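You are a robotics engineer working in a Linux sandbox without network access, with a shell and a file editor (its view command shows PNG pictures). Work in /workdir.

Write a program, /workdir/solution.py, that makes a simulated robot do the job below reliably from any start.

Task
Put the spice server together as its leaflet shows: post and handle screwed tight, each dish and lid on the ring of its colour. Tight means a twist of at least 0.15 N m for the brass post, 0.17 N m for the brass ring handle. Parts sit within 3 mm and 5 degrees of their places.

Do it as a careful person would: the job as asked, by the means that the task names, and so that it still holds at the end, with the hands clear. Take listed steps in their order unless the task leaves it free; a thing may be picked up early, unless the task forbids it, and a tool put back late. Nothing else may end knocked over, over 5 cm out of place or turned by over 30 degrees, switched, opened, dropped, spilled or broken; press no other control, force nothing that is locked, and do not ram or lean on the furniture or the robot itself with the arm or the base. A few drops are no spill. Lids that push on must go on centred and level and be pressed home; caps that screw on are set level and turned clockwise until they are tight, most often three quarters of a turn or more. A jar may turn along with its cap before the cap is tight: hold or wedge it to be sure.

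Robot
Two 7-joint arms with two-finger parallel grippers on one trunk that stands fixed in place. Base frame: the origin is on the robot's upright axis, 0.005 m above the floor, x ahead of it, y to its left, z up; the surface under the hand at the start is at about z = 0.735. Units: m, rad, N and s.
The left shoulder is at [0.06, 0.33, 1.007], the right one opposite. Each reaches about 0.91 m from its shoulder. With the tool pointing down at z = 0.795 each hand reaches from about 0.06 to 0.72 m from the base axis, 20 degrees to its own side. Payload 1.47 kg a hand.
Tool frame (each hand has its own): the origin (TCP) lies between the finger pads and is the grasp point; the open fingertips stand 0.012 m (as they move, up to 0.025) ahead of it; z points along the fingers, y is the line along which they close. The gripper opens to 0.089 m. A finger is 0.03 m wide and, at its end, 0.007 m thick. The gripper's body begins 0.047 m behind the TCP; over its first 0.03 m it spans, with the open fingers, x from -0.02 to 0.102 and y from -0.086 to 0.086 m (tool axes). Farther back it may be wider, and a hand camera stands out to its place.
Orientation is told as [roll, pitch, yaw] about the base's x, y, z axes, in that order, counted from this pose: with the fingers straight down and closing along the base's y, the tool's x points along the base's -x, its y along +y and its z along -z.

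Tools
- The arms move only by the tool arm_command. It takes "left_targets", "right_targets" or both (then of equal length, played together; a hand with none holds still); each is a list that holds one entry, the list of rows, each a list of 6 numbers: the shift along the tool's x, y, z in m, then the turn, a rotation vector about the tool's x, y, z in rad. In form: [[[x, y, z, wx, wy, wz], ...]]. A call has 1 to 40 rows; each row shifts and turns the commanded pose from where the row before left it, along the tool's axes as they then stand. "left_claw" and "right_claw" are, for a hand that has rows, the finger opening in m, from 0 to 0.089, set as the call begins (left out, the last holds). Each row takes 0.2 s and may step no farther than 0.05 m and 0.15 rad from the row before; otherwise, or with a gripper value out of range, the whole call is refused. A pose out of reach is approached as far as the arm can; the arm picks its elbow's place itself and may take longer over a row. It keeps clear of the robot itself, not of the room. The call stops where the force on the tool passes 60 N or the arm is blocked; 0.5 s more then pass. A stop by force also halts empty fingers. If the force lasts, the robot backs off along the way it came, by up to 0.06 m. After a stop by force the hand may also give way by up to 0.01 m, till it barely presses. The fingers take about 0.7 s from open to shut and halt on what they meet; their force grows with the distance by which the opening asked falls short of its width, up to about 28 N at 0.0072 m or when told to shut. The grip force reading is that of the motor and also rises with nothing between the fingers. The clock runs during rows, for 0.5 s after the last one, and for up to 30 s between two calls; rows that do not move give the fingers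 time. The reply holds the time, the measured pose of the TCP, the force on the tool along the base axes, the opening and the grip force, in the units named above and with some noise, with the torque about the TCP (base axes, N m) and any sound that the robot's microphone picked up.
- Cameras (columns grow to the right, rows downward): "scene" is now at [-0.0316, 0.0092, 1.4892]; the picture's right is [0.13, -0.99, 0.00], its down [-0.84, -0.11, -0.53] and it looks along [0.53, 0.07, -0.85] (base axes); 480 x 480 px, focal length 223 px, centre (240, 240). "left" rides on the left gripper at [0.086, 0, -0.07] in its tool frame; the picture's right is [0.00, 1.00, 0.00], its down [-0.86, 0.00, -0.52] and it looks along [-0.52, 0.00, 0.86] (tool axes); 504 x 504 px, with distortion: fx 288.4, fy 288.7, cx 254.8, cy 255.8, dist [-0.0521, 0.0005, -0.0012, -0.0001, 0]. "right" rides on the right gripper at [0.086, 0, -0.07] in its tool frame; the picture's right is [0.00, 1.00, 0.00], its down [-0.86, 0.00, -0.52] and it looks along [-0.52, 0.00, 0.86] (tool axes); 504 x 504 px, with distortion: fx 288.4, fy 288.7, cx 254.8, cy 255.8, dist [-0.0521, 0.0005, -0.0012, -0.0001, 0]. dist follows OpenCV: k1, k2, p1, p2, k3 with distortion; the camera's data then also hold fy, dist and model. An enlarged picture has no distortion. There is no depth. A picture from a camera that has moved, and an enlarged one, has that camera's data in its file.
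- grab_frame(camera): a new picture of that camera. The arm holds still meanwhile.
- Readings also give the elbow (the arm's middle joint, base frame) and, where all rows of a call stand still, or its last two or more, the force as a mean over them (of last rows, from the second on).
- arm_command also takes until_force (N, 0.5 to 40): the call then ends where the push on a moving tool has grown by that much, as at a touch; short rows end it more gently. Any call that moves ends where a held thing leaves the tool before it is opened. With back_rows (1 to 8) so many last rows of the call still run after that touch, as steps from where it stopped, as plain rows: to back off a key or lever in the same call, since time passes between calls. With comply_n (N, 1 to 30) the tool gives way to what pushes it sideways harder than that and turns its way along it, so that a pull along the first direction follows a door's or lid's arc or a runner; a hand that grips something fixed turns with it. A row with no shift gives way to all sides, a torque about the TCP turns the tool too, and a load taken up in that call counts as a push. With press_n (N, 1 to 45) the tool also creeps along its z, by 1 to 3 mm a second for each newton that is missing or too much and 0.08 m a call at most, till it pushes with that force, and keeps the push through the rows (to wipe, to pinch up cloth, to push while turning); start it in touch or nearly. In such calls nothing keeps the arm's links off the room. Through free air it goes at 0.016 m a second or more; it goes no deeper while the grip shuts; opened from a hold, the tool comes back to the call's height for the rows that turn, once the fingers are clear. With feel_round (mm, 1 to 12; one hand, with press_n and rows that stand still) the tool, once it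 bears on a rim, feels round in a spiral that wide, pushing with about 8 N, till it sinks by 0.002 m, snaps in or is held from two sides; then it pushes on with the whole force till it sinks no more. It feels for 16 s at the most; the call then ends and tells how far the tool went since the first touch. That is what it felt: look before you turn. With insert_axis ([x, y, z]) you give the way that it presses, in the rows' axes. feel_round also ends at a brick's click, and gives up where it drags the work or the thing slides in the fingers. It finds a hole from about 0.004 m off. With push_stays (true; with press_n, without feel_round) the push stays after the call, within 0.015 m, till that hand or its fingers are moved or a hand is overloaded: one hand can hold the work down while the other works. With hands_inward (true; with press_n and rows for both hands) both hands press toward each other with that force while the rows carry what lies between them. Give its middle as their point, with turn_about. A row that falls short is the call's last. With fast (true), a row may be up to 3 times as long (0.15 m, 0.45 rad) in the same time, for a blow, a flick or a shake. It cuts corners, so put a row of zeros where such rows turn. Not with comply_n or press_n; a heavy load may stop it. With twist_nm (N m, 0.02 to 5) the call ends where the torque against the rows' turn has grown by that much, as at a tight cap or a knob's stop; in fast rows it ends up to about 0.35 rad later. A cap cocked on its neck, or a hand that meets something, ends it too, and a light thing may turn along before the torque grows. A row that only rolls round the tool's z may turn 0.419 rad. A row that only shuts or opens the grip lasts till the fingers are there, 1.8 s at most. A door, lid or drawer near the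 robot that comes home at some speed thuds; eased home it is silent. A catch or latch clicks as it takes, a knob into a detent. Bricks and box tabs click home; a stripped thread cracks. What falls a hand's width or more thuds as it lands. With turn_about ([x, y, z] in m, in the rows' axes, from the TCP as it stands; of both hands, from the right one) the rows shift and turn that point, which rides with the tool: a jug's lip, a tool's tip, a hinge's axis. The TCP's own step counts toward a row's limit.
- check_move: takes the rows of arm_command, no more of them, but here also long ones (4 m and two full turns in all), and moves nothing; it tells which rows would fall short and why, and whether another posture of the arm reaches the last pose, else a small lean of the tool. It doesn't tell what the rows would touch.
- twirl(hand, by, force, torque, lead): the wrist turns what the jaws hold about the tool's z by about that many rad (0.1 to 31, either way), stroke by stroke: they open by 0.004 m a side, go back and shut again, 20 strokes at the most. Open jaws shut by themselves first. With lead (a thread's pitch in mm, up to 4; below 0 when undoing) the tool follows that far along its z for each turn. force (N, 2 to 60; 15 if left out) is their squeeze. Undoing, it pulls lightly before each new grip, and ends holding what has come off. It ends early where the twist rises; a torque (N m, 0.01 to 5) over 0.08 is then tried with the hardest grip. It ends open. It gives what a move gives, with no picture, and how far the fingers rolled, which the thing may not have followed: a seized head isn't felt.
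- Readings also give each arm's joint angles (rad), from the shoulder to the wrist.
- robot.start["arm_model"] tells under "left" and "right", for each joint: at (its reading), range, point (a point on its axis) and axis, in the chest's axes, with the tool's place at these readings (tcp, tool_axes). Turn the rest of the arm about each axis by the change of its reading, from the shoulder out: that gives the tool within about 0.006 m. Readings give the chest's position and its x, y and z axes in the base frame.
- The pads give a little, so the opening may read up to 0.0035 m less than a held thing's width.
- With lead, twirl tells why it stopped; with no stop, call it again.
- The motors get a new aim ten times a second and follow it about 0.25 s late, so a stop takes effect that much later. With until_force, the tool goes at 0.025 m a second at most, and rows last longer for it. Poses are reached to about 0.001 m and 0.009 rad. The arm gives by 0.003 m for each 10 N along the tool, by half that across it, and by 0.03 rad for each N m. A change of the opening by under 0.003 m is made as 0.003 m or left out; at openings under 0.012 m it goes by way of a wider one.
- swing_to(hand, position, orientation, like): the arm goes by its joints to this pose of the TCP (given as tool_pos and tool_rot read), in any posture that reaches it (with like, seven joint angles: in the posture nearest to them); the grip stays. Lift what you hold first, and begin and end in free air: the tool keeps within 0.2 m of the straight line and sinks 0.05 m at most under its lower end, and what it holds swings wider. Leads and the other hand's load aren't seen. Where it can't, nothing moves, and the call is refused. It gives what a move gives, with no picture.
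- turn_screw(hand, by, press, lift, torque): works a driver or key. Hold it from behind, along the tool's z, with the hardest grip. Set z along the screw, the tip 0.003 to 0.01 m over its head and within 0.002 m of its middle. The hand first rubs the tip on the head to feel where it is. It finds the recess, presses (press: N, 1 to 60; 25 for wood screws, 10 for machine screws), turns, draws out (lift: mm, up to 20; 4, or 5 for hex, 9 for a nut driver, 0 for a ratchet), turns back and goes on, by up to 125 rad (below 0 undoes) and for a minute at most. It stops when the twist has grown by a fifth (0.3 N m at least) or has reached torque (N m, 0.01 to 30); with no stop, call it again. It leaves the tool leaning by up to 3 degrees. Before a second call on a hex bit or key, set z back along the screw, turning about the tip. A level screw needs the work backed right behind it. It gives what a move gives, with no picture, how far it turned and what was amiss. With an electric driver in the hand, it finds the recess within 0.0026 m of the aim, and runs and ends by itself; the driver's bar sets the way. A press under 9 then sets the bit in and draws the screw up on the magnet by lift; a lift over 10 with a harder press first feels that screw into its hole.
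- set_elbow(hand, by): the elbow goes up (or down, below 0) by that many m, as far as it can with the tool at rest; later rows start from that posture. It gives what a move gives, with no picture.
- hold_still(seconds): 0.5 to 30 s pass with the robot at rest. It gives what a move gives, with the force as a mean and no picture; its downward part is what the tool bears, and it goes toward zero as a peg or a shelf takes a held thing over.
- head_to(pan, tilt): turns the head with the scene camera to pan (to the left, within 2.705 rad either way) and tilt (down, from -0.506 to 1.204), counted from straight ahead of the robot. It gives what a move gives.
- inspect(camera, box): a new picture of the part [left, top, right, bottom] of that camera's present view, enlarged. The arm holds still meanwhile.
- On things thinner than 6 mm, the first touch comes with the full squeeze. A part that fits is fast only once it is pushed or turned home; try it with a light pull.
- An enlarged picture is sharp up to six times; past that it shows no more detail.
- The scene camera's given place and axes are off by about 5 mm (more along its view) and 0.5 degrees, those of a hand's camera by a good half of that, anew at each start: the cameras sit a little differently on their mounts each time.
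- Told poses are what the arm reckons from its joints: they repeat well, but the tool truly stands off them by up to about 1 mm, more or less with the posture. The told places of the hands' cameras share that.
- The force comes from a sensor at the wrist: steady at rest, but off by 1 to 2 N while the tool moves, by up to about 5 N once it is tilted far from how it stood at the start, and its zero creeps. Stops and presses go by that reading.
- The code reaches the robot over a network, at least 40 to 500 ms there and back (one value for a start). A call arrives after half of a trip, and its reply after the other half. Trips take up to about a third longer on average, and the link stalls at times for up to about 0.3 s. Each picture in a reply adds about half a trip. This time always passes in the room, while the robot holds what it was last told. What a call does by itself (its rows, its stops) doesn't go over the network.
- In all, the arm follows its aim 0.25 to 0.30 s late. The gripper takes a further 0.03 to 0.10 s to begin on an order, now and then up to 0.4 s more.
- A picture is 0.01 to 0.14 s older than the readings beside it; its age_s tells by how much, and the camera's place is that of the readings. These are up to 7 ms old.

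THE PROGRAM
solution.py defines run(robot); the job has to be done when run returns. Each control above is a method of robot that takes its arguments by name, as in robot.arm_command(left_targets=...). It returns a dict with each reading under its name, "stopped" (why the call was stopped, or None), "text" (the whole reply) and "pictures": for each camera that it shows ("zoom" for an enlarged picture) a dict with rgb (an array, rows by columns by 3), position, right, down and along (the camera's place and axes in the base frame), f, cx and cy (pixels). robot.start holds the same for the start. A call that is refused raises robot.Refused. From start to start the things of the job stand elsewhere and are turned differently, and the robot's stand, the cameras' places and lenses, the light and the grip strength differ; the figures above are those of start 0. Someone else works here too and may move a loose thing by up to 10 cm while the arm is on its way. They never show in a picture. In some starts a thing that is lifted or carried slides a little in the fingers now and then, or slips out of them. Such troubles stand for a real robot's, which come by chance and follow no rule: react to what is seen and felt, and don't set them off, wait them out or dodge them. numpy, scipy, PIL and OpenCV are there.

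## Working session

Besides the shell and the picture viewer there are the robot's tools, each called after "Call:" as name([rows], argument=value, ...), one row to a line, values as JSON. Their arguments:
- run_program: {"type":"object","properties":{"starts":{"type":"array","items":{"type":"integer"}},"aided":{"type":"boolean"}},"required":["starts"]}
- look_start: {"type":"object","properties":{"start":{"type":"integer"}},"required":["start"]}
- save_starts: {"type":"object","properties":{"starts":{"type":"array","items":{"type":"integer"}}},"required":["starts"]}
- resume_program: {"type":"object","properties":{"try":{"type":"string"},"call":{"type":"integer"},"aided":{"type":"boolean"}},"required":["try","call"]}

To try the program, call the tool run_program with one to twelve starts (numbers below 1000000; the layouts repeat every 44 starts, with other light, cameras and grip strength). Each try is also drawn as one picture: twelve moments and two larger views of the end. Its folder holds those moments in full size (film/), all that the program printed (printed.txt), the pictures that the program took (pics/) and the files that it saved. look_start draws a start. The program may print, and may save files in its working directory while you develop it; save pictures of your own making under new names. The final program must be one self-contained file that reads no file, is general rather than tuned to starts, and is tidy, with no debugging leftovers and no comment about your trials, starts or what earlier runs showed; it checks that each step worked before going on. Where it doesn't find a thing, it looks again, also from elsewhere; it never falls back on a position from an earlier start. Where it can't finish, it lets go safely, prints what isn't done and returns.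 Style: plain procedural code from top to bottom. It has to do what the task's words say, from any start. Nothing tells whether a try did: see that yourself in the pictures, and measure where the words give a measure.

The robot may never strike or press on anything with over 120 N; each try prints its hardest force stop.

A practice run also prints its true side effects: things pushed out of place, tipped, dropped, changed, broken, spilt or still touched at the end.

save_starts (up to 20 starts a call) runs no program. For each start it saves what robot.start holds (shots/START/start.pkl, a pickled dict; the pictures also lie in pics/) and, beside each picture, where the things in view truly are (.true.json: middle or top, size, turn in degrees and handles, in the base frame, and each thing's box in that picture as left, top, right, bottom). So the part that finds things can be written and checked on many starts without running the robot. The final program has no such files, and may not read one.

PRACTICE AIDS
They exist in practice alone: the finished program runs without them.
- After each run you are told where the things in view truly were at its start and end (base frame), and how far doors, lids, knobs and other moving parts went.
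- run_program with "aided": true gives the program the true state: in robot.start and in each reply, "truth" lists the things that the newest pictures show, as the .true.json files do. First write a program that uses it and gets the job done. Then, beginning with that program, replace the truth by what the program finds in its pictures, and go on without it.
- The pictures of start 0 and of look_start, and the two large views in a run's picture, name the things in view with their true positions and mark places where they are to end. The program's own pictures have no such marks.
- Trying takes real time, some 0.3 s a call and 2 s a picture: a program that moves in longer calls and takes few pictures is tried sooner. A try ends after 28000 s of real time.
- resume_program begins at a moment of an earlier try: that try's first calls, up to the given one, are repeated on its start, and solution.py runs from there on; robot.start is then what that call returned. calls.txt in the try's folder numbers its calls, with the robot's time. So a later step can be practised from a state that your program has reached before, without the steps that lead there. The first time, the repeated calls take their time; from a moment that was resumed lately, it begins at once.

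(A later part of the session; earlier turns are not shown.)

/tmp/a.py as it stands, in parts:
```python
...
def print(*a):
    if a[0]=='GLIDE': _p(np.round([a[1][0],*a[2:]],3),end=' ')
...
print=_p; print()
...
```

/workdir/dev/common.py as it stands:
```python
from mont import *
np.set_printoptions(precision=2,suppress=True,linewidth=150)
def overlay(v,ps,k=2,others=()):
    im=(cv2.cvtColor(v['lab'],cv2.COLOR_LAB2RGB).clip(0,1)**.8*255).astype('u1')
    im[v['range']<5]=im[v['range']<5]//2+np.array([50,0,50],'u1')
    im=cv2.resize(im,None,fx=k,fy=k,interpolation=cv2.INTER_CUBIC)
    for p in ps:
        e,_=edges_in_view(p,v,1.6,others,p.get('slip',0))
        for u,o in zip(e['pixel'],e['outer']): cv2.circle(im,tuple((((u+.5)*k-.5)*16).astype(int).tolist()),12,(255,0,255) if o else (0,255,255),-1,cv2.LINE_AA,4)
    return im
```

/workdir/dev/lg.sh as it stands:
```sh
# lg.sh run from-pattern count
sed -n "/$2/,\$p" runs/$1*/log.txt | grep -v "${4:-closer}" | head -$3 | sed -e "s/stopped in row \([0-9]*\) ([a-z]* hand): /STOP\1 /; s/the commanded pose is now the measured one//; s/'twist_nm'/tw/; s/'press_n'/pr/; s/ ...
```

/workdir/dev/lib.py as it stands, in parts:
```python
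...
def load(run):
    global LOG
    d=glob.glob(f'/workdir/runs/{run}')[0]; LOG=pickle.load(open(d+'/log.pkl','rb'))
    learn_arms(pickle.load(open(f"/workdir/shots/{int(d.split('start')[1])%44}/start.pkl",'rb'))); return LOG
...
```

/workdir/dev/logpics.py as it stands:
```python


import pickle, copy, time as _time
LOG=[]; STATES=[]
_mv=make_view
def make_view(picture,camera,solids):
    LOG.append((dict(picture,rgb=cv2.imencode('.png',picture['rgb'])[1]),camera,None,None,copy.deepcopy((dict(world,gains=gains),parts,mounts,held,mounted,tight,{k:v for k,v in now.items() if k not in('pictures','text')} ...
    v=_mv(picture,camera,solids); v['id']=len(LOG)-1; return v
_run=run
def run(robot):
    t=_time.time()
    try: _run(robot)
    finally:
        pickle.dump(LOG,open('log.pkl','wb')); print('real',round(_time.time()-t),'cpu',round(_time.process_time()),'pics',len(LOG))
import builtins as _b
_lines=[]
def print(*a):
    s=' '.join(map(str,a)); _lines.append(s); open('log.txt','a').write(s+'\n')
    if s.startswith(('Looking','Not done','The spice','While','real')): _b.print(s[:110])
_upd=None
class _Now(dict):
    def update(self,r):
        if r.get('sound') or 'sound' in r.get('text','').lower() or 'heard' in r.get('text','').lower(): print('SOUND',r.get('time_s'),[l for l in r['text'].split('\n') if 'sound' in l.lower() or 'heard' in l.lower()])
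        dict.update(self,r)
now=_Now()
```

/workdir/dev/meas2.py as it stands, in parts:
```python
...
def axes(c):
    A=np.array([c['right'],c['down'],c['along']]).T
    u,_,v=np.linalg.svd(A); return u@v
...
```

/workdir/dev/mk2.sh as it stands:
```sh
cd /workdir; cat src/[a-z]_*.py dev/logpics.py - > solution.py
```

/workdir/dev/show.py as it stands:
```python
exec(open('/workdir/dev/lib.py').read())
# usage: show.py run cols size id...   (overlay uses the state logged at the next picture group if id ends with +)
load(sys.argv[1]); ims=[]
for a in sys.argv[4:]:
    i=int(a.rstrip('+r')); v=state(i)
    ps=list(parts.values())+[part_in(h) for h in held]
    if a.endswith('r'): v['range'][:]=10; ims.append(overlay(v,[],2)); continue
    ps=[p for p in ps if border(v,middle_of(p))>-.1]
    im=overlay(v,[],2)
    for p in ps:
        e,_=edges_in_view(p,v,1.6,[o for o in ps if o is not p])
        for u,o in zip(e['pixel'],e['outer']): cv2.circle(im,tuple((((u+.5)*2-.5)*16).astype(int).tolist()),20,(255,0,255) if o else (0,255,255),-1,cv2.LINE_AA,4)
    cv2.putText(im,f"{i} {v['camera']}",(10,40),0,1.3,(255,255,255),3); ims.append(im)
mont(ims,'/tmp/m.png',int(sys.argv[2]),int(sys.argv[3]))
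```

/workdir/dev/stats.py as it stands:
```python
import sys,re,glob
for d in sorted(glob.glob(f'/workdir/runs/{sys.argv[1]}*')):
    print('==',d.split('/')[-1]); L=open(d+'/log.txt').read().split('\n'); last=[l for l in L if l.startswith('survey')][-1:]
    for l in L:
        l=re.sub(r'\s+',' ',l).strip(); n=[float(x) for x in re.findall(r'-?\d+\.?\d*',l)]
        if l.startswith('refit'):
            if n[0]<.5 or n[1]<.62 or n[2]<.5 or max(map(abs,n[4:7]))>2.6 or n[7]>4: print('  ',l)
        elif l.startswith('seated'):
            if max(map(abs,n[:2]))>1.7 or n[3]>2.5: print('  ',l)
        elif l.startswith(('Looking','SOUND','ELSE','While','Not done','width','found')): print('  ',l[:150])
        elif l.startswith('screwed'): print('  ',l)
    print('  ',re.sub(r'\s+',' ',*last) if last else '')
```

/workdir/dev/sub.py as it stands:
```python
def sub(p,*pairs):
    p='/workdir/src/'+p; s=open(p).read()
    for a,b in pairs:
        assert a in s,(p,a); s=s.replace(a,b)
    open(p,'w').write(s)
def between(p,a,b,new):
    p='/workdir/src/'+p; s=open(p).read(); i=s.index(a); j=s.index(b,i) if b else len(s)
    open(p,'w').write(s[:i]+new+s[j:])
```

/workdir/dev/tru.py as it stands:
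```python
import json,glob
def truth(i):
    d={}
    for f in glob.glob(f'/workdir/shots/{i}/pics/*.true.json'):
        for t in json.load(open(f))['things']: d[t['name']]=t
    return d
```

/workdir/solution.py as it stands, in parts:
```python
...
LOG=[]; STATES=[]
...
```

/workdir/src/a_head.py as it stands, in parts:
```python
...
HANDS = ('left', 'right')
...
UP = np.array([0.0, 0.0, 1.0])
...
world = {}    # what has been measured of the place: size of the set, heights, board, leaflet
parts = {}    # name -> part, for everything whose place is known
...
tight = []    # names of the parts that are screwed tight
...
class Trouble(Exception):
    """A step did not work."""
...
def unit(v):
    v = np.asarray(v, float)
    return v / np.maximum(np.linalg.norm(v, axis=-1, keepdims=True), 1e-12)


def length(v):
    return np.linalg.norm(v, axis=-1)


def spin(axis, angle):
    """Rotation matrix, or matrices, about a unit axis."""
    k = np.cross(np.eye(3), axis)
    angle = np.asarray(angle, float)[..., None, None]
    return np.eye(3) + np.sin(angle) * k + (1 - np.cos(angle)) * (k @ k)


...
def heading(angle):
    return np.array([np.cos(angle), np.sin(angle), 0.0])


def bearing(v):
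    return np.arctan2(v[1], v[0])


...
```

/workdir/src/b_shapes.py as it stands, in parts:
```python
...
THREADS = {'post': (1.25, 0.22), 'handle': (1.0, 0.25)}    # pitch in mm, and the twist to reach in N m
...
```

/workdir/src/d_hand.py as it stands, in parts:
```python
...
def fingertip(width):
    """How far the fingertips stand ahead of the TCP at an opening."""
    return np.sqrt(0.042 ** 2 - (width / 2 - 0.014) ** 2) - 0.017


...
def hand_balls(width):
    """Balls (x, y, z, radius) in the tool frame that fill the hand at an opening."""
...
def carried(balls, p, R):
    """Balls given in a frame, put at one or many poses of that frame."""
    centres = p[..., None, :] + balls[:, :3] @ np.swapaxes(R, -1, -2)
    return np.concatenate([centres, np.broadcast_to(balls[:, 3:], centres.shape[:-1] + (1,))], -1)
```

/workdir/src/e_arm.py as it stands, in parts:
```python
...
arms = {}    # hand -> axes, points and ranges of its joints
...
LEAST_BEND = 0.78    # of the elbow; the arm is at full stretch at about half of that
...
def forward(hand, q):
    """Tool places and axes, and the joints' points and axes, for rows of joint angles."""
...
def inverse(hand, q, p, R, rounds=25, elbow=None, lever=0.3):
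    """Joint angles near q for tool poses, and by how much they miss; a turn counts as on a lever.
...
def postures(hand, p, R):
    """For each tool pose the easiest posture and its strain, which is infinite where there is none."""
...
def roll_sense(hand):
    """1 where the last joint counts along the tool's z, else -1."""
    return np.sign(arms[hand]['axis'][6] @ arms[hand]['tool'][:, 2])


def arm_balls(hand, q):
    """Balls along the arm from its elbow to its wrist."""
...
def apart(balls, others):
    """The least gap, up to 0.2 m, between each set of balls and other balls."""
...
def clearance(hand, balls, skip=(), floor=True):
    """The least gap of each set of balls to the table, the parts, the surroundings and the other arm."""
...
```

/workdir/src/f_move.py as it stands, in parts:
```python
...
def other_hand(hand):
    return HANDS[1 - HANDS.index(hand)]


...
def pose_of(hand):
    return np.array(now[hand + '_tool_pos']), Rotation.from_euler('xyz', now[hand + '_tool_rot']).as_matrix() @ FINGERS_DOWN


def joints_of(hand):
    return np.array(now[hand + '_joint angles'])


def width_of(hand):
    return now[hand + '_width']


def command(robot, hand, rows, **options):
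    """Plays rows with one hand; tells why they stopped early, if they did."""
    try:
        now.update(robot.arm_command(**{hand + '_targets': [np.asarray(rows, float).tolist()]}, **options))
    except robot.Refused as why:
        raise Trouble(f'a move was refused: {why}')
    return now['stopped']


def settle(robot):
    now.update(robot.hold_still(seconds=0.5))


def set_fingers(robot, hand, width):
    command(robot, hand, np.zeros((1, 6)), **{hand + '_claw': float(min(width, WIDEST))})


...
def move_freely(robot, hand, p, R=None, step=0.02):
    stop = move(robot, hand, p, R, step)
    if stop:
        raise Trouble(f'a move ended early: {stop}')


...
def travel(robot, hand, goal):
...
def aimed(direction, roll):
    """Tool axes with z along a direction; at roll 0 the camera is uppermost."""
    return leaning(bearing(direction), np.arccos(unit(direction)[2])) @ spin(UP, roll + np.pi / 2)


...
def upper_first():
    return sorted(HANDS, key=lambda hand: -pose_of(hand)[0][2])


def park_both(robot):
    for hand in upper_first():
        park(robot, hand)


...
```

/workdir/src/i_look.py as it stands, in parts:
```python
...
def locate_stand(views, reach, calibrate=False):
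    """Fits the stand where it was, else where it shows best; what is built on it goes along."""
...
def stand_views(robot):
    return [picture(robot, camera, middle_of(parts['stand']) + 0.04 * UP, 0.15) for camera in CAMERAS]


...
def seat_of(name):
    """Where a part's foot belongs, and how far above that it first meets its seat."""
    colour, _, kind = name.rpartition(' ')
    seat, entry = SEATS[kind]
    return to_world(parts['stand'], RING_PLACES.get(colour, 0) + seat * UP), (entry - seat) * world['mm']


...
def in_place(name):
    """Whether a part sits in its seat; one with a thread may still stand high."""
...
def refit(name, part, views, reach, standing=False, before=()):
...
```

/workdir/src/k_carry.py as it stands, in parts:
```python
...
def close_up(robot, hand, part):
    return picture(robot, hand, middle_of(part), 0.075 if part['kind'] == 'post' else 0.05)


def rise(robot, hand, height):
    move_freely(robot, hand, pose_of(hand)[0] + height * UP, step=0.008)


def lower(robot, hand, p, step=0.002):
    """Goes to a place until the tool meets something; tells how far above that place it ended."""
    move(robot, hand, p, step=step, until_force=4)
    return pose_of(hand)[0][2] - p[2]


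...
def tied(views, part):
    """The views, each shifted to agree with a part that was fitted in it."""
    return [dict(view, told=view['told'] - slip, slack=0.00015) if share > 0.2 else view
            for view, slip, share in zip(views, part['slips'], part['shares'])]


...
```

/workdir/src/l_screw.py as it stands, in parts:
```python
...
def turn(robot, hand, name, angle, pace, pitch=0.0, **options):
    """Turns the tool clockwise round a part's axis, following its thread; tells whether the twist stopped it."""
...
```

```bash
cd /workdir && sh dev/lg.sh 029_start260 'strokes' 400 'closer\|refit\|turned\|line up' | cut -c1-140 > /tmp/l.txt; sed -n '2,10p' /tmp/l.txt; echo ...; grep -B3 -A5 "612.3 130.9" /tmp/l.txt; echo ...; grep -B3 -A28 "Looking again: a turn" /tmp/l.txt | grep -v "turn -"
```

```text
 turn 4.71 {tw: 0.08} None [-0.04 0.01 -0.01] [1. 1.6 0.4] 0.0268 [642. 90.5 882.8] -1.829 [-2.9 -4.3 16.3]
 turn -4.71 {} None [-0.03 0.01 0. ] [0.1 0.2 0.4] 0.0408 [642. 90.2 882.8] 2.557 [-3.4 -4. 17.7]
 turn 4.71 {tw: 0.08} None [0.08 0.03 0.01] [4.6 4. 0.4] 0.0264 [640.4 94.3 882.6] -1.817 [-2.3 -3.3 15.7]
 turn -4.71 {} None [ 0.01 -0.02 0. ] [-0.1 0. 0.1] 0.0408 [642.8 84.6 882.7] 2.562 [-1.7 -1.9 14.1]
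 turn 4.72 {tw: 0.08} None [-0.19 -0.2 0.01] [2.1 4.4 0.5] 0.0272 [639.4 93.5 880.3] -1.819 [-3.4 -4. 16.2]
 turn -4.71 {} None [-0.03 0.02 -0.01] [0.2 0.3 0.4] 0.0416 [642.9 87.7 881.3] 2.548 [-2.4 -2.9 14.9]
 turn 4.72 {tw: 0.08} None [ 0.16 -0.07 0. ] [5.6 6.5 0.9] 0.0272 [641. 95.9 880.3] -1.829 [-4.4 -5.6 17. ]
 turn -4.71 {} None [-0.03 0.03 -0.01] [0.2 0.2 0.4] 0.0416 [644. 82.8 879.5] 2.552 [-4.8 -2.5 9.1]
Looking again: the post is not between the fingers.
...
 turn -0.0 {} None [-0.06 -0.04 0.02] [-0.2 0.3 0.4] 0.0536 [604.3 126.5 929.6] 1.248 [-1.7 -2.2 15.8]
 turn 3.4 {tw: 0.08} STOP3 the torque grew by the amount asked; [-0.13 -0.08 0. ] [2. 0.7 0.3] 0.0064 [605.5 125.3 928.3] 1.019 [-1.9 -2.2 1
 turn -1.57 {} None [-0.02 -0.07 0. ] [0.5 0.1 1.1] 0.054 [604.9 123.2 928.3] 2.515 [-1. -2.1 15.4]
 turn 0.7 {tw: 0.25} None [0.36 0.2 0.05] [ 1.6 10.6 7.4] 0.0064 [612.3 130.9 934.2] 1.857 [-4.6 -7.5 17.9]
 turn 0.03 {} None [0.25 0.26 0.06] [ 1.4 10.3 7.8] 0.0064 [612.5 130.5 934.3] 1.831 [-4.5 -7.5 17.4]
 turn -0.0 {} None [-0.06 -0.01 0.04] [-0.1 0.3 0.4] 0.0536 [612.9 132.1 933. ] 1.824 [-2.9 -5.4 17. ]
 turn 4.02 {tw: 0.08} STOP5 the torque grew by the amount asked; [-0.03 -0.07 -0.05] [ 2.4 -0.1 0.5] 0.0064 [595.6 115.5 926. ] 1.388 [-1. -
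 turn -0.0 {} None [-0.06 -0.02 0.02] [-0.2 0.2 0.3] 0.0536 [594.7 115.2 926.5] 1.393 [-0.9 -2.3 15.8]
 turn 0.7 {tw: 0.25} None [0.13 0.07 0.13] [0.8 6. 1.2] 0.0064 [607.6 128.9 930. ] 0.7 [-2.3 -3.6 16.8]
...
 turn 3.29 {tw: 0.08} STOP6 the torque grew by the amount asked; [-0.23 -0.03 0.08] [ 0.8 2.1 -1.3] 0.0064 [606.5 130.9 930.8] 0.461 [-1.5 -
 turn 0.7 {tw: 0.25} STOP31 the held thing left the tool; [-0.06 0.04 0.04] [-1.8 -0.4 0.5] 0.0 [603.8 128.6 928.1] 1.379 [-3. -2.7 8.5]
Looking again: a turn round the handle ended early: STOP31 the held thing left the tool; .
survey 748.4 ss:0.00 bd:0.52 bl:0.65 gd:0.51 gl:0.73 yd:0.69 yl:0.74 pp:[0.2 0. 0. ]0.0 hh:[ 0.3 -0.1 0.1]0.1
handle 748.4
 pin right -2.0845889041940726 0.021810201280281043 [-0.14 0.59 -0.8 ] [-0.26 -0.97 0. ]
 pinned [ 0. -0.5 -1.5] [-3.4, -1.7, 16.9] None
 strokes left 4.9 0.0
 turn 4.57 {tw: 0.08} STOP13 the torque grew by the amount asked; [ 0. -0.08 -0.06] [2.1 0.6 1.7] 0.04 [628.9 151.2 930.4] 0.89 [-3.6 -2.9 1
 turn 0.7 {tw: 0.25} STOP18 the torque grew by the amount asked; [-0.04 -0.01 0.08] [1. 0.4 0.4] 0.0064 [629.5 151.3 929.1] 2.063 [-1.8 -3.2
 turn 0.03 {} None [-0.03 -0.01 0.52] [ 2.7 -0.2 0.3] 0.0064 [629.8 151.4 929.1] 2.054 [-2.4 -3.8 16.9]
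 turn 0.7 {tw: 0.25} STOP3 the torque grew by the amount asked; [ 0. -0.06 0.08] [1.6 0.4 0.5] 0.0064 [629.9 151.2 928.6] 2.058 [-2.8 -4.5 1
 turn 0.03 {} None [-0.01 -0.06 0.54] [ 2.8 -0.3 0.5] 0.0064 [630.3 151.2 928.6] 2.047 [-3.5 -4.3 17.2]
 screwed [-0.1 0. -0.2] 2.5 0
survey 828.5 ss:0.00 bd:0.53 bl:0.63 gd:0.51 gl:0.72 yd:0.68 yl:0.73 pp:[0.2 0. 0. ]0.0 hh:[-0.1 0. -0.2]0.1
yellow dish 828.5
 plan yellow dish left 1.19 -26.0 (61, 75)
 down False [0.3 0.2 0.4] False [-0.3 0.2 0.8] -1.4
 lowered [0.4 0.3 0.7] False
 seated [0.3 0.4 0.5] 0.2
survey 902.6 ss:0.00 bd:0.53 bl:0.64 gd:0.53 gl:0.72 yl:0.75 pp:[0.2 0. 0. ]0.0 hh:[-0.1 0. -0.2]0.1 yd:[ 0.1 -0.3 0.2]0.2
green dish 902.6
 plan green dish left 0.43 -13.0 (61, 75)
 down False [ 0.4 -0.6 0.1] False [-0.1 0.3 0.5] 15.7
 lowered [ 0. -0.4 1.4] False
 seated [-0.2 -0.2 1.4] 0.1
survey 970.3 ss:0.00 bd:0.53 bl:0.62 gl:0.72 yl:0.74 pp:[0.2 0. 0. ]0.0 hh:[-0.1 0. -0.2]0.1 yd:[-0. -0.3 -0. ]0.1 gd:[-0.9 -0.3 0.1]0.0
blue dish 970.3
 plan blue dish left 0.54 13.0 (61, 75)
```

```bash
cd /workdir; grep -n "push_stays\|press_n" runs/029_start260/calls.txt | head -3 | cut -c1-250; sed -n '112,122p' runs/029_start260/calls.txt | cut -c1-200
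```

```text
112 177.1 s arm_command
113 180.0 s arm_command
114 181.4 s arm_command
115 189.4 s arm_command
116 190.6 s arm_command
117 198.1 s arm_command
118 199.1 s arm_command
119 200.2 s arm_command
120 212.2 s arm_command
121 214.3 s arm_command
122 221.8 s arm_command
```

```bash
cd /workdir && sed -n '98,140p' runs/029_start260/calls.txt | tr '\n' ';' | sed 's/arm_command/ac/g; s/ s / /g'; python3 - <<'EOF'
exec(open('/workdir/dev/lib.py').read())
load('029_start260')
print([(i,e[1][0],e[4][6]['time_s']) for i,e in enumerate(LOG) if 150<e[4][6]['time_s']<200])
EOF
```

```text
98 148.1 inspect;99 148.5 inspect;100 150.1 ac;101 152.4 ac;102 155.2 swing_to;103 156.6 ac;104 160.1 ac;105 163.7 swing_to;106 167.7 ac;107 170.1 ac;108 171.5 ac;109 174.3 swing_to;110 175.6 hold_still;111 175.9 inspect;112 177.1 ac;113 180.0 ac;114 181.4 ac;115 189.4 ac;116 190.6 ac;117 198.1 ac;118 199.1 ac;119 200.2 ac;120 212.2 ac;121 214.3 ac;122 221.8 ac;123 222.9 ac;124 224.1 ac;125 231.7 ac;126 233.2 ac;127 240.6 ac;128 241.6 ac;129 242.9 ac;130 254.1 ac;131 256.2 ac;132 263.6 ac;133 265.0 ac;134 266.3 ac;135 267.6 hold_still;136 269.7 ac;137 271.9 ac;138 274.5 swing_to;139 276.1 ac;140 279.9 swing_to;[(53, 'l', 175.6)]
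```

```bash
cd /workdir && cat > dev/x_drift.py <<'EOF'
def _run(robot):
    now.update(robot.start); h='left'; p0,R0=pose_of(h); r0=pose_of('right')[0]; w=width_of(h)
    parts['post']=dict(p=p0-.09*UP)
    def rep(tag,look=False):
        t=''
        if look:
            T=robot.grab_frame(camera='scene')['truth']
            t=[(np.round((np.array(x['middle'][:2])-p0[:2])*1e3).tolist(),x.get('turned',x.get('turn'))) for x in T if 'stand' in x['name'] or 'board' in x['name']] if 'middle' in T[0] else T[0]
        _b.print(re.sub(' +',' ',f"{tag} {now['time_s']} {np.round((pose_of(h)[0]-p0)*1e3,1)} {np.round(now['left_contact_force'],1)} R {np.round((pose_of('right')[0]-r0)*1e3,1)} {np.round(now['right_contact_force'],1)} {t}"))
    rep('start',True)
    for k in range(3):
        set_fingers(robot,h,0); rep('shut')
        turn(robot,h,'post',4.71,.14,.0013,twist_nm=.08); rep('turn',True)
        set_fingers(robot,h,w); rep('open')
        turn(robot,h,'post',-4.71,.145); rep('back',True)
        move_freely(robot,h,p0-.001*(k+1)*UP,R0,.003); rep('move')
import re
EOF
sh dev/mk2.sh < dev/x_drift.py; head -c 600 shots/0/pics/*scene.true.json
```

```text
{"time_s": 0.0, "things": [{"name": "round cedar stand", "centre": [0.528, 0.043, 0.765], "size": [0.215, 0.215, 0.037], "yaw": -99.0, "tilt": 0, "foot_top_z": [0.746, 0.783], "box": [223, 200, 275, 244]}, {"name": "blue salt dish", "centre": [0.509, 0.277, 0.763], "size": [0.062, 0.062, 0.034], "yaw": 26.0, "tilt": 0, "foot_top_z": [0.746, 0.781], "box": [183, 209, 199, 223]}, {"name": "small blue cone lid", "centre": [0.62, -0.16, 0.775], "size": [0.062, 0.062, 0.058], "yaw": -164.0, "tilt": 0, "foot_top_z": [0.746, 0.804], "box": [291, 200, 305, 215]}, {"name": "green cumin dish", "centre":
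```

```bash
cd /workdir && python3 - <<'EOF'
p='dev/x_drift.py'; s=open(p).read()
i=s.index("            t=[(np"); j=s.index("\n",i)
s=s[:i]+"            T=T['things'] if isinstance(T,dict) else T; t=[(np.round((np.array(x['centre'][:2])-p0[:2])*1e3).astype(int).tolist(),x['yaw']) for x in T if 'stand' in x['name'] or 'board' in x['name']]"+s[j:]
open(p,'w').write(s)
EOF
sh dev/mk2.sh < dev/x_drift.py
```

```text
(no output)
```

Call:
resume_program(try="029_start260", call=113, aided=true)

```text
start 260: the program ran to its end; ended at 246 s after 22 calls; force stops 0; side effects: server board is still touched; picture: runs/030_start260/film.png
truly, at the start (base frame, m): round cedar stand middle [0.642, 0.091, 0.77], turned -106.0 degrees; blue salt dish middle [0.653, 0.28, 0.769], turned -106.0 degrees; small blue cone lid middle [0.677, -0.135, 0.78], turned -88.0 degrees; green cumin dish middle [0.76, 0.299, 0.769], turned -16.0 degrees; small green cone lid middle [0.51, -0.075, 0.78], turned 150.0 degrees; yellow paprika dish middle [0.59, 0.39, 0.765], turned -129.0 degrees; small yellow cone lid middle [0.411, -0.122, 0.774], turned 151.0 degrees; brass post middle [0.541, 0.233, 0.766], turned 171.0 degrees; brass ring handle middle [0.486, 0.183, 0.76], turned 58.0 degrees
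truly, at the end (base frame, m): round cedar stand middle [0.605, 0.119, 0.77], turned -83.0 degrees; blue salt dish middle [0.653, 0.281, 0.769], turned -106.0 degrees; green cumin dish middle [0.76, 0.3, 0.769], turned -16.0 degrees; small green cone lid middle [0.51, -0.075, 0.78], turned 150.0 degrees; yellow paprika dish middle [0.59, 0.39, 0.765], turned -129.0 degrees; small yellow cone lid middle [0.41, -0.123, 0.774], turned 151.0 degrees; brass post middle [0.605, 0.119, 0.834], turned 34.0 degrees; brass ring handle middle [0.486, 0.183, 0.76], turned 58.0 degrees; grey wooden board middle [0.596, 0.106, 0.746], turned -106.0 degrees; spice server leaflet middle [0.945, 0.02, 0.872], turned -96.0 degrees; crank knob middle [0.611, -0.421, 0.756], turned -105.0 degrees
start 180.0 [0. 0. 0.] [ 0.2 -0.1 0.5] R [0. 0. 0.] [-3.5 -2.4 16.2] [([0, 2], -106.0), ([-46, 15], -106.0)]
shut 181.6 [-0.2 0. 0.2] [ 0.9 -0.2 0.4] R [0. 0. 0.] [-3.7 -2.3 16.7] 
turn 190.0 [ 0.1 0.6 -0.6] [2. 0.8 0.5] R [ 0.7 -1.3 -0.4] [-2.2 -2.3 14.8] [([0, 1], -106.0), ([-46, 15], -106.0)]
open 191.5 [-0.4 0.3 -0.3] [0.2 0. 0.5] R [ 0.7 -1.8 -0.4] [-3.9 -6.7 20.4] 
back 198.9 [ 0.8 0.4 -0.1] [0.1 0.4 0.4] R [ 0.9 -1.9 -0.2] [-3.7 -3.5 15.6] [([1, 4], -107.0), ([-46, 15], -106.0)]
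move 200.1 [ 0.2 -1.1 -1.2] [0.1 0.2 0.4] R [ 0.9 -1.9 -0.2] [-3. -3.4 15.5] 
shut 201.3 [ 1.5 1. -0.7] [3.7 2.3 0.5] R [ 0.9 -1.7 -0.2] [-2.7 -3.8 16.4] 
turn 211.7 [ 1. 3.5 -0.9] [4.8 4.6 0.4] R [ 1.2 -2.8 -0.2] [-3.1 -5.4 17.1] [([-1, 4], -105.0), ([-46, 15], -106.0)]
open 214.0 [ 0.4 4.5 -1.3] [-0.1 -0.1 0.5] R [ 1.2 -2.5 -0.3] [-1.1 -2.7 13.1] 
back 221.4 [ 1.7 -5.7 -0.9] [0. 0.3 0.6] R [ 1.4 -2.1 -0.5] [-2. -4.2 16.5] [([2, 4], -106.0), ([-46, 15], -106.0)]
move 223.2 [ 0.1 -0.3 -2.2] [0.3 0. 0.4] R [ 1.3 -2. -0.5] [-3. -3.3 15.7] 
shut 224.3 [ 1.5 2.5 -1.9] [2.7 1.8 0.4] R [ 1.3 -1.7 -0.5] [-2.8 -3.5 15.9] 
turn 234.8 [-0.6 5.2 -2.2] [5.1 5.9 1.1] R [ 1.3 -2.1 -0.5] [-3.1 -4.2 17. ] [([-1, 6], -104.0), ([-46, 15], -106.0)]
open 237.2 [-0.6 6. -2.7] [ 0.1 -0.1 0.4] R [ 1.4 -2. -0.5] [-2.3 -4.2 17.4] 
back 244.5 [ 2.7 -5.8 -2.4] [ 0.3 -0.4 0.4] R [ -4.9 -2.3 -20.9] [-3.9 -2.3 9. ] [([-37, 29], -83.0), ([-46, 16], -106.0)]
move 246.2 [ 0.6 -0.8 -3.4] [ 0.2 -0.1 0.3] R [ -4.9 -2.3 -20.9] [-4.3 -2.3 9.1] 
real 124 cpu 1 pics 0
```

```bash
cd /workdir && python3 - <<'EOF'
import glob,re
for d in sorted(glob.glob('runs/02[569]*')):
    out=[];z=None;k=0
    for l in open(d+'/log.txt'):
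        n=[float(x) for x in re.findall(r'-?\d+\.?\d*',l)]
        if l.strip().startswith('seated'): z=n[2]
        if l.startswith(('post','handle')): pitch=1.25 if l.startswith('post') else 1
        if l.strip().startswith('screwed'): out.append((z,n[3],round(z/pitch*6.283-(n[3]-.8),1),int(n[4])))
    print(d[-3:],out,end='; ')
EOF
```

```text
225 [(4.2, 23.0, -1.1, 0), (3.2, 22.5, -1.6, 0)]; 227 [(5.9, 32.0, -1.5, 0), (3.3, 24.8, -3.3, 0)]; 232 [(4.7, 27.8, -3.4, 0), (4.0, 43.2, -17.3, 0)]; 234 [(4.4, 23.3, -0.4, 0)]; 238 [(5.3, 27.0, 0.4, 0), (4.7, 29.6, 0.7, 0)]; 240 [(5.9, 31.3, -0.8, 0), (4.3, 29.1, -1.3, 0)]; 245 [(4.7, 31.3, -6.9, 0)]; 249 [(4.1, 23.7, -2.3, 0)]; 223 [(5.8, 31.4, -1.4, 0), (3.2, 23.0, -2.1, 0)]; 234 [(4.5, 22.4, 1.0, 0), (4.7, 29.8, 0.5, 0)]; 240 [(5.9, 29.8, 0.7, 0), (4.2, 27.1, 0.1, 0)]; 249 [(5.3, 22.6, 4.8, 0), (3.3, 24.1, -2.6, 0)]; 229 [(4.4, 24.3, -1.4, 0), (3.1, 23.4, -3.1, 0)]; 231 []; 235 [(4.2, 22.7, -0.8, 0), (3.9, 25.6, -0.3, 0)]; 245 [(4.7, 25.7, -1.3, 0), (4.4, 31.0, -2.6, 0)]; 247 [(6.1, 30.7, 0.8, 0), (3.8, 26.2, -1.5, 0)]; 250 [(6.2, 31.2, 0.8, 0), (3.2, 22.1, -1.2, 0)]; 253 [(4.9, 25.2, 0.2, 0), (3.8, 26.1, -1.4, 0)]; 256 [(5.5, 29.2, -0.8, 0), (3.7, 27.1, -3.1, 0)]; 257 [(4.1, 22.0, -0.6, 0), (3.3, 23.7, -2.2, 0)]; 260 [(4.5, 7.5, 15.9, 0), (4.8, 2.5, 28.5, 0)]; 263 [(4.4, 22.6, 0.3, 0), (4.2, 27.5, -0.3, 0)]; 
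```

```bash
cd /workdir && cp src/l_screw.py /tmp/l_old.py && cat > src/l_screw.py <<'EOF'
# ---------------------------------------------------------------- screwing

QUARTER = np.pi / 2
TURNING_GRIPS = {'post': (83, 25.6), 'handle': (33, 38.2)}    # height and greatest width in mm
SNUG = 0.07    # N m; from this twist on the strokes are slow


def turning_pose(name, start, angle):
    """The tool's pose, with the fingers round a screwed part, at an angle clockwise from its start axes."""
    height, width = TURNING_GRIPS[name]
    R = spin(-UP, angle) @ start
    return parts[name]['p'] + height * world['mm'] * UP - (fingertip(width * world['mm']) - 0.010) * R[..., 2], R


def plan_strokes(name):
    """The hand, its start axes, the angles and the hover postures for a stroke round a part.

    Where its reach is short the hand leans, and makes short strokes.
    """
    lead = THREADS[name][0] * world['mm'] / (2 * np.pi)
    job = dict(name=name, lead=lead, to_go=(parts[name]['p'] - seat_of(name)[0])[2] / lead,
               open=TURNING_GRIPS[name][1] * world['mm'] + 0.02)
    least = np.inf
    for lean, hand in product((0, 0.15, 0.3, 0.45, 0.6, 0.8), HANDS):
        away = heading(bearing(parts[name]['p'] - arms[hand]['point'][0]))
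        rolls = (0, np.pi) if lean else np.arange(24) * np.pi / 12
        p, R = turning_pose(name, np.array([aimed(np.sin(lean) * away - np.cos(lean) * UP, roll) for roll in rolls]), 0)
        middles, strain = postures(hand, p + 0.045 * UP, R)
        k = np.argmin(strain + abs(middles[:, 6]))
        angles = np.linspace(-1, 1, 41) * (1.15 if lean else 2.45)
        p, R = turning_pose(name, R[k], angles)
        high, miss = inverse(hand, middles[k] + np.outer(angles, np.eye(7)[6]) * roll_sense(hand), p + 0.045 * UP, R)
        cost = strain[k] + 3 * max(0, 1.25 - high[:, 3].min()) + 2 * lean + 5 * (lean > 0)
        if (cost < least and miss.max() < 3e-4 and high[:, 3].min() > LEAST_BEND
                and clearance(hand, carried(hand_balls(job['open']), p, R), ['post', name]).min() > 0.012
                and clearance(hand, arm_balls(hand, high)).min() > 0.02):
            least = cost
            job.update(hand=hand, start=R[0], angles=angles - angles[0], hovers=high)
    if 'hand' not in job:
        raise Trouble(f'the {name} is too far away to be turned')
    return job


def pin_stand(robot, job):
    """Presses the free hand's shut fingers onto the stand's rim, clear of the strokes; tells whether there was room."""
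    other, hand = job['hand'], other_hand(job['hand'])
    swept = np.hstack([carried(hand_balls(job['open']), *forward(other, job['hovers'])[:2]), arm_balls(other, job['hovers'])])
    swept = swept[swept[..., 3] > 0] - [0, 0, 0.045, 0]
    poses = [(heading(toward), aimed(-np.sin(tilt) * heading(toward + askew) - np.cos(tilt) * UP, roll))
             for toward, askew, tilt, roll in product(np.arange(24) * np.pi / 12, (-0.5, 0, 0.5), (0.65, 0.8, 0.95),
                                                      (-QUARTER, QUARTER))]
    outward, R = map(np.array, zip(*poses))
    p = parts['stand']['p'] + (85 * outward + 25 * UP) * world['mm'] - fingertip(0) * R[:, :, 2]
    q, strain = postures(hand, p + 0.04 * UP, R)
    balls = np.hstack([carried(hand_balls(0), p, R), arm_balls(hand, q)])
    room = np.minimum(clearance(hand, balls, ['stand']), 0.5 * apart(balls, swept))
    cost = np.where(room > 0.011, strain - 100 * np.minimum(room, 0.022), np.inf)
    k = np.argmin(cost)
    print('  pin', hand, cost[k], room[k], np.round(R[k, :, 2], 2), np.round(outward[k], 2))
    if not np.isfinite(cost[k]):
        return False
    set_fingers(robot, hand, 0)
    travel(robot, hand, q[k])
    if not 0.001 < lower(robot, hand, p[k] - 0.007 * UP, 0.003) < 0.02:
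        raise Trouble("the fingers did not meet the stand's rim")
    down = unit(-UP - 0.25 * heading(bearing(p[k] - arms[hand]['point'][0])))    # a loaded arm shoves outward
    command(robot, hand, np.zeros((8, 6)), press_n=11, insert_axis=(down @ R[k]).tolist(), push_stays=True)
    print('  pinned', np.round((pose_of(hand)[0] - p[k]) * 1e3, 1), now[hand + '_contact_force'], now['stopped'])
    return True


def take_hold(robot, job):
    """Brings the open fingers round a part on its stud, square to it if it has a ring."""
    name, hand, start = job['name'], job['hand'], job['start']
    set_fingers(robot, hand, job['open'])
    travel(robot, hand, job['hovers'][np.argmin(abs(job['angles'] - QUARTER / 2))])
    settle(robot)
    parts[name] = refit(name, parts[name], [close_up(robot, hand, parts[name])], 0.005)
    angle = 0 if name == 'post' else (bearing(start[:, 1]) - bearing(parts[name]['R'][:, 0])) % QUARTER
    p, R = turning_pose(name, start, angle)
    move_freely(robot, hand, p + 0.042 * UP, R, 0.005)
    if lower(robot, hand, p, 0.004) > 0.003:
        raise Trouble(f'the hand met something over the {name}')


def angle_reached(job):
    """How far the tool has turned clockwise from its start axes."""
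    middle = job['angles'].mean()
    return middle - bearing(spin(UP, middle) @ pose_of(job['hand'])[1] @ job['start'][0])


def turn(robot, job, by, pace, **options):
    """Turns the tool round a part's axis, clockwise along its thread; tells whether the twist stopped it."""
    name, hand = job['name'], job['hand']
    p, R = turning_pose(name, job['start'], angle_reached(job))
    count = int(np.clip(np.ceil(abs(by) / pace), 1, 40))
    step, arm = by / count, p - parts[name]['p']
    shift = spin(-UP, step) @ arm - arm - max(step, 0) * job['lead'] * UP
    stop = command(robot, hand, [[*shift @ R, *(-step * UP) @ R]] * count, **options)
    print('     turn', round(by, 2), options, stop, np.round(now[hand + '_wrist_torque'], 3), np.round(now[hand + '_contact_force'], 1), width_of(hand), np.round(pose_of(hand)[0] * 1e3, 1), joints_of(hand)[6], np.round(now[other_hand(hand) + '_contact_force'], 1))
    if stop and 'torque' not in stop:
        raise Trouble(f'a turn round the {name} ended early: {stop}')
    return bool(stop)


def stroke(robot, job, slowly, **press):
    """Turns the open hand back, grips the part, turns it and lets go; tells the twist that the part bore."""
    name, hand, wanted = job['name'], job['hand'], THREADS[job['name']][1]
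    angle = (angle_reached(job) + 0.1) % QUARTER - 0.1
    if angle_reached(job) - angle > 1:
        turn(robot, job, angle - angle_reached(job), 0.145)
        move_freely(robot, hand, *turning_pose(name, job['start'], angle), 0.003)
    idle = twist_of(hand)
    set_fingers(robot, hand, 0)
    if width_of(hand) < 0.002:
        raise Trouble(f'the {name} is not between the fingers')
    if slowly:
        stopped = turn(robot, job, 0.6, 0.015, twist_nm=wanted, **press)
        for _ in range(6 * stopped):    # the wrist unwinds at a stop, so it is wound up again for a steady reading
            turn(robot, job, 0.006, 0.01, **press)
            if twist_of(hand) - idle >= wanted:
                break
    else:
        stopped = turn(robot, job, job['angles'][-1] // QUARTER * QUARTER - angle, 0.14, twist_nm=SNUG)
    twist, gone = max(twist_of(hand) - idle, SNUG * stopped), angle_reached(job) - angle
    set_fingers(robot, hand, job['open'])
    sink = np.clip(job['to_go'], 0, abs(gone)) * job['lead']
    parts[name].update(p=parts[name]['p'] - sink * UP, R=spin(-UP, gone) @ parts[name]['R'])
    job['to_go'] -= max(gone, 1.5 * (slowly or stopped))
    print('    turned', round(job['to_go'], 2), round(gone, 3), round(twist, 2))
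    return twist


def look_at_screwed(robot, name):
    """Lifts the hands off, and measures how high the part stands over its seat."""
    for hand in upper_first():
        if length(pose_of(hand)[0] - parts['stand']['p']) < 0.2:
            rise(robot, hand, 0.045)
    park_both(robot)
    settle(robot)
    views = stand_views(robot)
    locate_stand(views, 0.01)
    parts[name] = refit(name, parts[name], tied(views, parts['stand']), 0.005)
    print('   screwed', np.round((parts[name]['p'] - seat_of(name)[0]) * 1e3, 1))
    if not in_place(name):
        raise Trouble(f'the {name} is not on its thread')
    return (parts[name]['p'] - seat_of(name)[0])[2]


def screw_tight(robot, name):
    """Runs a part down its thread, then turns it until it bears more than the twist asked for.

    For that the other hand keeps the stand from turning along; where it has no room, the strokes press down.
    Where the pads slip round the post first, the rest of its twist reaches it through the handle.
    """
    park_both(robot)
    job, twist = plan_strokes(name), 0
    print('  strokes', job['hand'], job['angles'][-1], np.arccos(-job['start'][2, 2]), job['to_go'])
    if job['to_go'] > 9:
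        take_hold(robot, job)
        while job['to_go'] > 9 and twist < SNUG:
            twist = stroke(robot, job, False)
        look_at_screwed(robot, name)
    elif job['to_go'] < 4:
        twist = SNUG
    press = {} if pin_stand(robot, job) else dict(press_n=14)
    take_hold(robot, job)
    while twist < THREADS[name][1] and job['to_go'] > (-12 if name == 'post' else -22):
        twist = stroke(robot, job, twist >= SNUG, **press)
    if look_at_screwed(robot, name) > 0.0018 or (name == 'handle' and twist < THREADS[name][1]):
        raise Trouble(f'the {name} does not get tight')
    tight.append(name)


EOF
cat > /tmp/e.py <<'EOF'
exec(open('dev/sub.py').read())
sub('f_move.py',('''def command(robot''','''def twist_of(hand):
    return now[hand + '_wrist_torque'][2]


def command(robot'''))
EOF
python3 /tmp/e.py; python3 dev/stats.py 029 | cut -c1-130 | grep -v "survey\|screwed\|not to be seen\|no clear way\|no room to grip"
```

```text
== 029_start229
   refit green lid 0.22 0.26 0.33 0.8 [-7.6 5.6 31.9] 18.5 180
   Looking again: the green lid is not where it was.
== 029_start231
   width 0.0 0.025321453000826062 019, 1.314, 1.075, 0.883, 1.429]
   Looking again: the post is not in the fingers as it should be.
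   Not done: post, handle, yellow dish, green dish, blue dish, yellow lid, green lid, blue lid
== 029_start235
   refit yellow dish 0.74 0.84 0.89 1.42 [ 0.6 -1.3 -0.4] 4.3 111
   refit yellow dish 0.63 0.54 0.72 1.26 [ 0.3 1.6 -0. ] 0.0 180
   Looking again: the yellow lid does not stay over its seat.
   refit yellow lid 0.73 0.76 0.82 1.93 [ 1. -1. 0.6] 5.0 198
   refit yellow dish 0.59 0.51 0.68 1.17 [ 0.9 2.4 -0. ] 0.0 204
   refit blue lid 0.99 0.97 0.91 0.67 [ 0.3 -0.7 -16.6] 0.2 237
== 029_start245
   Looking again: a move ended early: stopped in row 6 (left hand): the held thing left the tool; the commanded pose is now the me
   refit post 0.55 0.52 0.77 1.0 [ 1.4 4.7 -17. ] 21.5 55
   refit post 0.55 0.52 0.78 1.0 [-0. -0. -0.] 0.1 55
   refit post 0.54 0.53 0.83 1.0 [ 0.2 -1.3 3.4] 7.4 56
   refit post 0.56 0.55 0.79 2.0 [-0.1 1.2 -2.6] 5.5 56
   refit post 0.61 0.6 0.83 0.82 [ 0.2 -2.8 6.1] 10.5 57
   refit post 0.51 0.46 0.86 2.41 [-1.3 5.2 0.5] 5.9 60
   refit post 0.53 0.5 0.85 2.44 [-0.3 0.5 -0.2] 0.7 63
   refit post 0.56 0.51 0.85 2.44 [0. 1.1 0.4] 0.9 66
   refit post 0.54 0.5 0.87 2.44 [-0. 0.5 -0.9] 0.4 69
   refit post 0.52 0.48 0.87 2.44 [-0.8 1.4 0.3] 0.9 72
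   Looking again: the post does not stay over its seat.
   ELSEWHERE left [-0.59 -1.13 -0.4 2.88 1.16 1.44 1.3 ] [-0.11 -1.42 -0.66 2.94 0.84 1. 1.55]
   Looking again: the post can't be set down from this grip.
   refit blue dish 0.83 0.92 0.98 0.65 [ 0.6 0.4 -3.6] 3.3 201
== 029_start247
   refit yellow dish 0.16 0.19 0.04 1.0 [ 2.8 -5.9 11.7] 13.9 106
   Looking again: the yellow dish is not where it was.
   refit green dish 0.91 0.74 0.86 0.84 [-0.4 -0.4 0. ] 11.6 131
   Not done: blue dish, yellow lid, green lid, blue lid
== 029_start250
   refit green dish 0.9 0.77 0.88 1.0 [-0. 0.5 -0.6] 4.4 119
   refit blue dish 0.86 0.71 0.85 1.0 [ 3. 0.1 -0.2] 7.1 142
   refit blue dish 0.84 0.9 0.88 2.0 [-1.2 0.1 -0.2] 5.2 143
   refit stand 0.65 0.61 0.94 0.95 [-0.2 1.5 -0. ] 0.6 150
   refit stand 0.58 0.55 0.94 0.88 [ 0.7 -1.1 -0. ] 0.3 156
   refit green dish 0.49 0.46 0.71 1.3 [-0.6 0.2 -0. ] 0.0 195
   Looking again: the green dish is not where it was.
   refit stand 0.64 0.6 0.95 0.98 [-0.7 0.2 -0. ] 0.0 210
   refit green dish 0.47 0.68 0.61 0.86 [-1.4 -1.3 -0. ] 0.0 210
   refit stand 0.66 0.61 0.95 0.95 [-0. 0.1 -0. ] 0.0 213
   refit green dish 0.48 0.67 0.61 0.84 [-1.4 -1.4 -0. ] 0.0 213
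   refit stand 0.64 0.6 0.96 0.95 [ 0. -0.1 -0. ] 0.0 216
   refit green dish 0.43 0.7 0.68 0.74 [-1.4 -1. -0. ] 0.0 216
   refit blue dish 0.57 0.53 0.71 1.31 [ 0.4 -0.5 0. ] 0.0 234
   refit blue dish 0.58 0.54 0.75 1.27 [ 0.8 -0. 0. ] 0.0 237
== 029_start253
   refit yellow dish 0.03 0.04 0.03 1.0 [-0.2 -0.5 0.3] 0.9 91
   Looking again: the yellow dish is not where it was.
   Not done: blue lid
== 029_start256
   width 0.0136 0.010498133368537917 261]
   Looking again: the post is not in the fingers as it should be.
   refit handle 0.99 0.98 0.91 1.0 [-0.6 -0.3 -3.5] 0.9 80
   Looking again: there is no room for this grip on the handle.
   refit handle 0.99 0.97 0.91 1.0 [-0.7 -0. -3.6] 0.8 91
   Looking again: there is no room for this grip on the handle.
   refit handle 1.0 0.99 0.95 1.0 [-0.7 0.6 -3.3] 0.3 112
   refit green dish 0.18 0.18 0.08 1.0 [ 8.9 3.1 14.9] 13.2 159
   Looking again: the green dish is not where it was.
== 029_start257
   Not done: blue lid
== 029_start260
   Looking again: the post is not between the fingers.
   refit post 0.74 0.69 0.99 1.0 [-0.1 0.2 4.1] 1.3 63
   Looking again: a turn round the handle ended early: stopped in row 31 (left hand): the held thing left the tool; the commanded 
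   refit blue dish 0.82 0.61 0.92 0.66 [ 1.2 -4.3 -3.2] 4.4 158
   refit blue dish 0.86 0.82 0.9 1.11 [ 2.3 -2.5 3.6] 4.2 161
== 029_start263
   refit yellow lid 0.85 0.85 0.86 2.01 [-0.1 0.5 -2.9] 0.3 171
   Not done: blue lid
```

```bash
cd /workdir; sh dev/lg.sh 029_start245 'left the tool' 12 'xxx' | cut -c1-110; sh dev/lg.sh 029_start256 'plan post' 8 | cut -c1-100; python3 dev/show.py 029_start245 4 250 52 55 57 60; cp /tmp/m.png /tmp/m1.png; python3 dev/show.py 029_start256 4 250 47 48 80 112; python3 -c "
import cv2,numpy as np
cv2.imwrite('/tmp/m.png',np.vstack([cv2.imread('/tmp/m1.png'),cv2.imread('/tmp/m.png')]))"
```

```text
Looking again: a move ended early: STOP6 the held thing left the tool; .
 closer post [474. 169. 773.] 92 0.49 0.49 0.5 0.49 0.85 3.0 True 54
 closer post [474. 169. 773.] 92 0.49 0.49 0.51 0.5 0.85 3.0 True 54
survey 120.7 ss:0.00 bd:0.43 bl:0.63 gd:0.54 gl:0.65 yd:0.41 yl:0.70 hh:0.54 pp:0.49
post 120.7
 plan post left 1.36 -65.0 (24, 38)
 refit post 0.55 0.52 0.77 1.0 [ 1.4 4.7 -17. ] 21.5 55
 refit post 0.55 0.52 0.78 1.0 [-0. -0. -0.] 0.1 55
 refit post 0.54 0.53 0.83 1.0 [ 0.2 -1.3 3.4] 7.4 56
 refit post 0.56 0.55 0.79 2.0 [-0.1 1.2 -2.6] 5.5 56
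 down False [-0.5 -0.4 0.2] False [ 0.4 -0.2 0.8] 14.0
 refit post 0.61 0.6 0.83 0.82 [ 0.2 -2.8 6.1] 10.5 57
 plan post left 1.76 78.0 (10, 24)
 refit post 0.96 0.96 0.96 1.0 [ 1.1 -0.7 -0.7] 0.2 47
 refit post 0.95 0.95 0.96 1.0 [0. 0. 0.] 0.0 47
 refit post 0.92 0.92 0.95 0.92 [-0. -0. -0.4] 0.0 48
 refit post 0.93 0.93 0.96 1.92 [-0.1 -0. 0.1] 0.0 48
 down False [-0.8 0.3 0.5] False [-0.4 -0.4 -0.1] 2.3
 width 0.0136 0.010498133368537917 261]
left joints allow a turn about the tool's z of: [3.84, -3.142]
```

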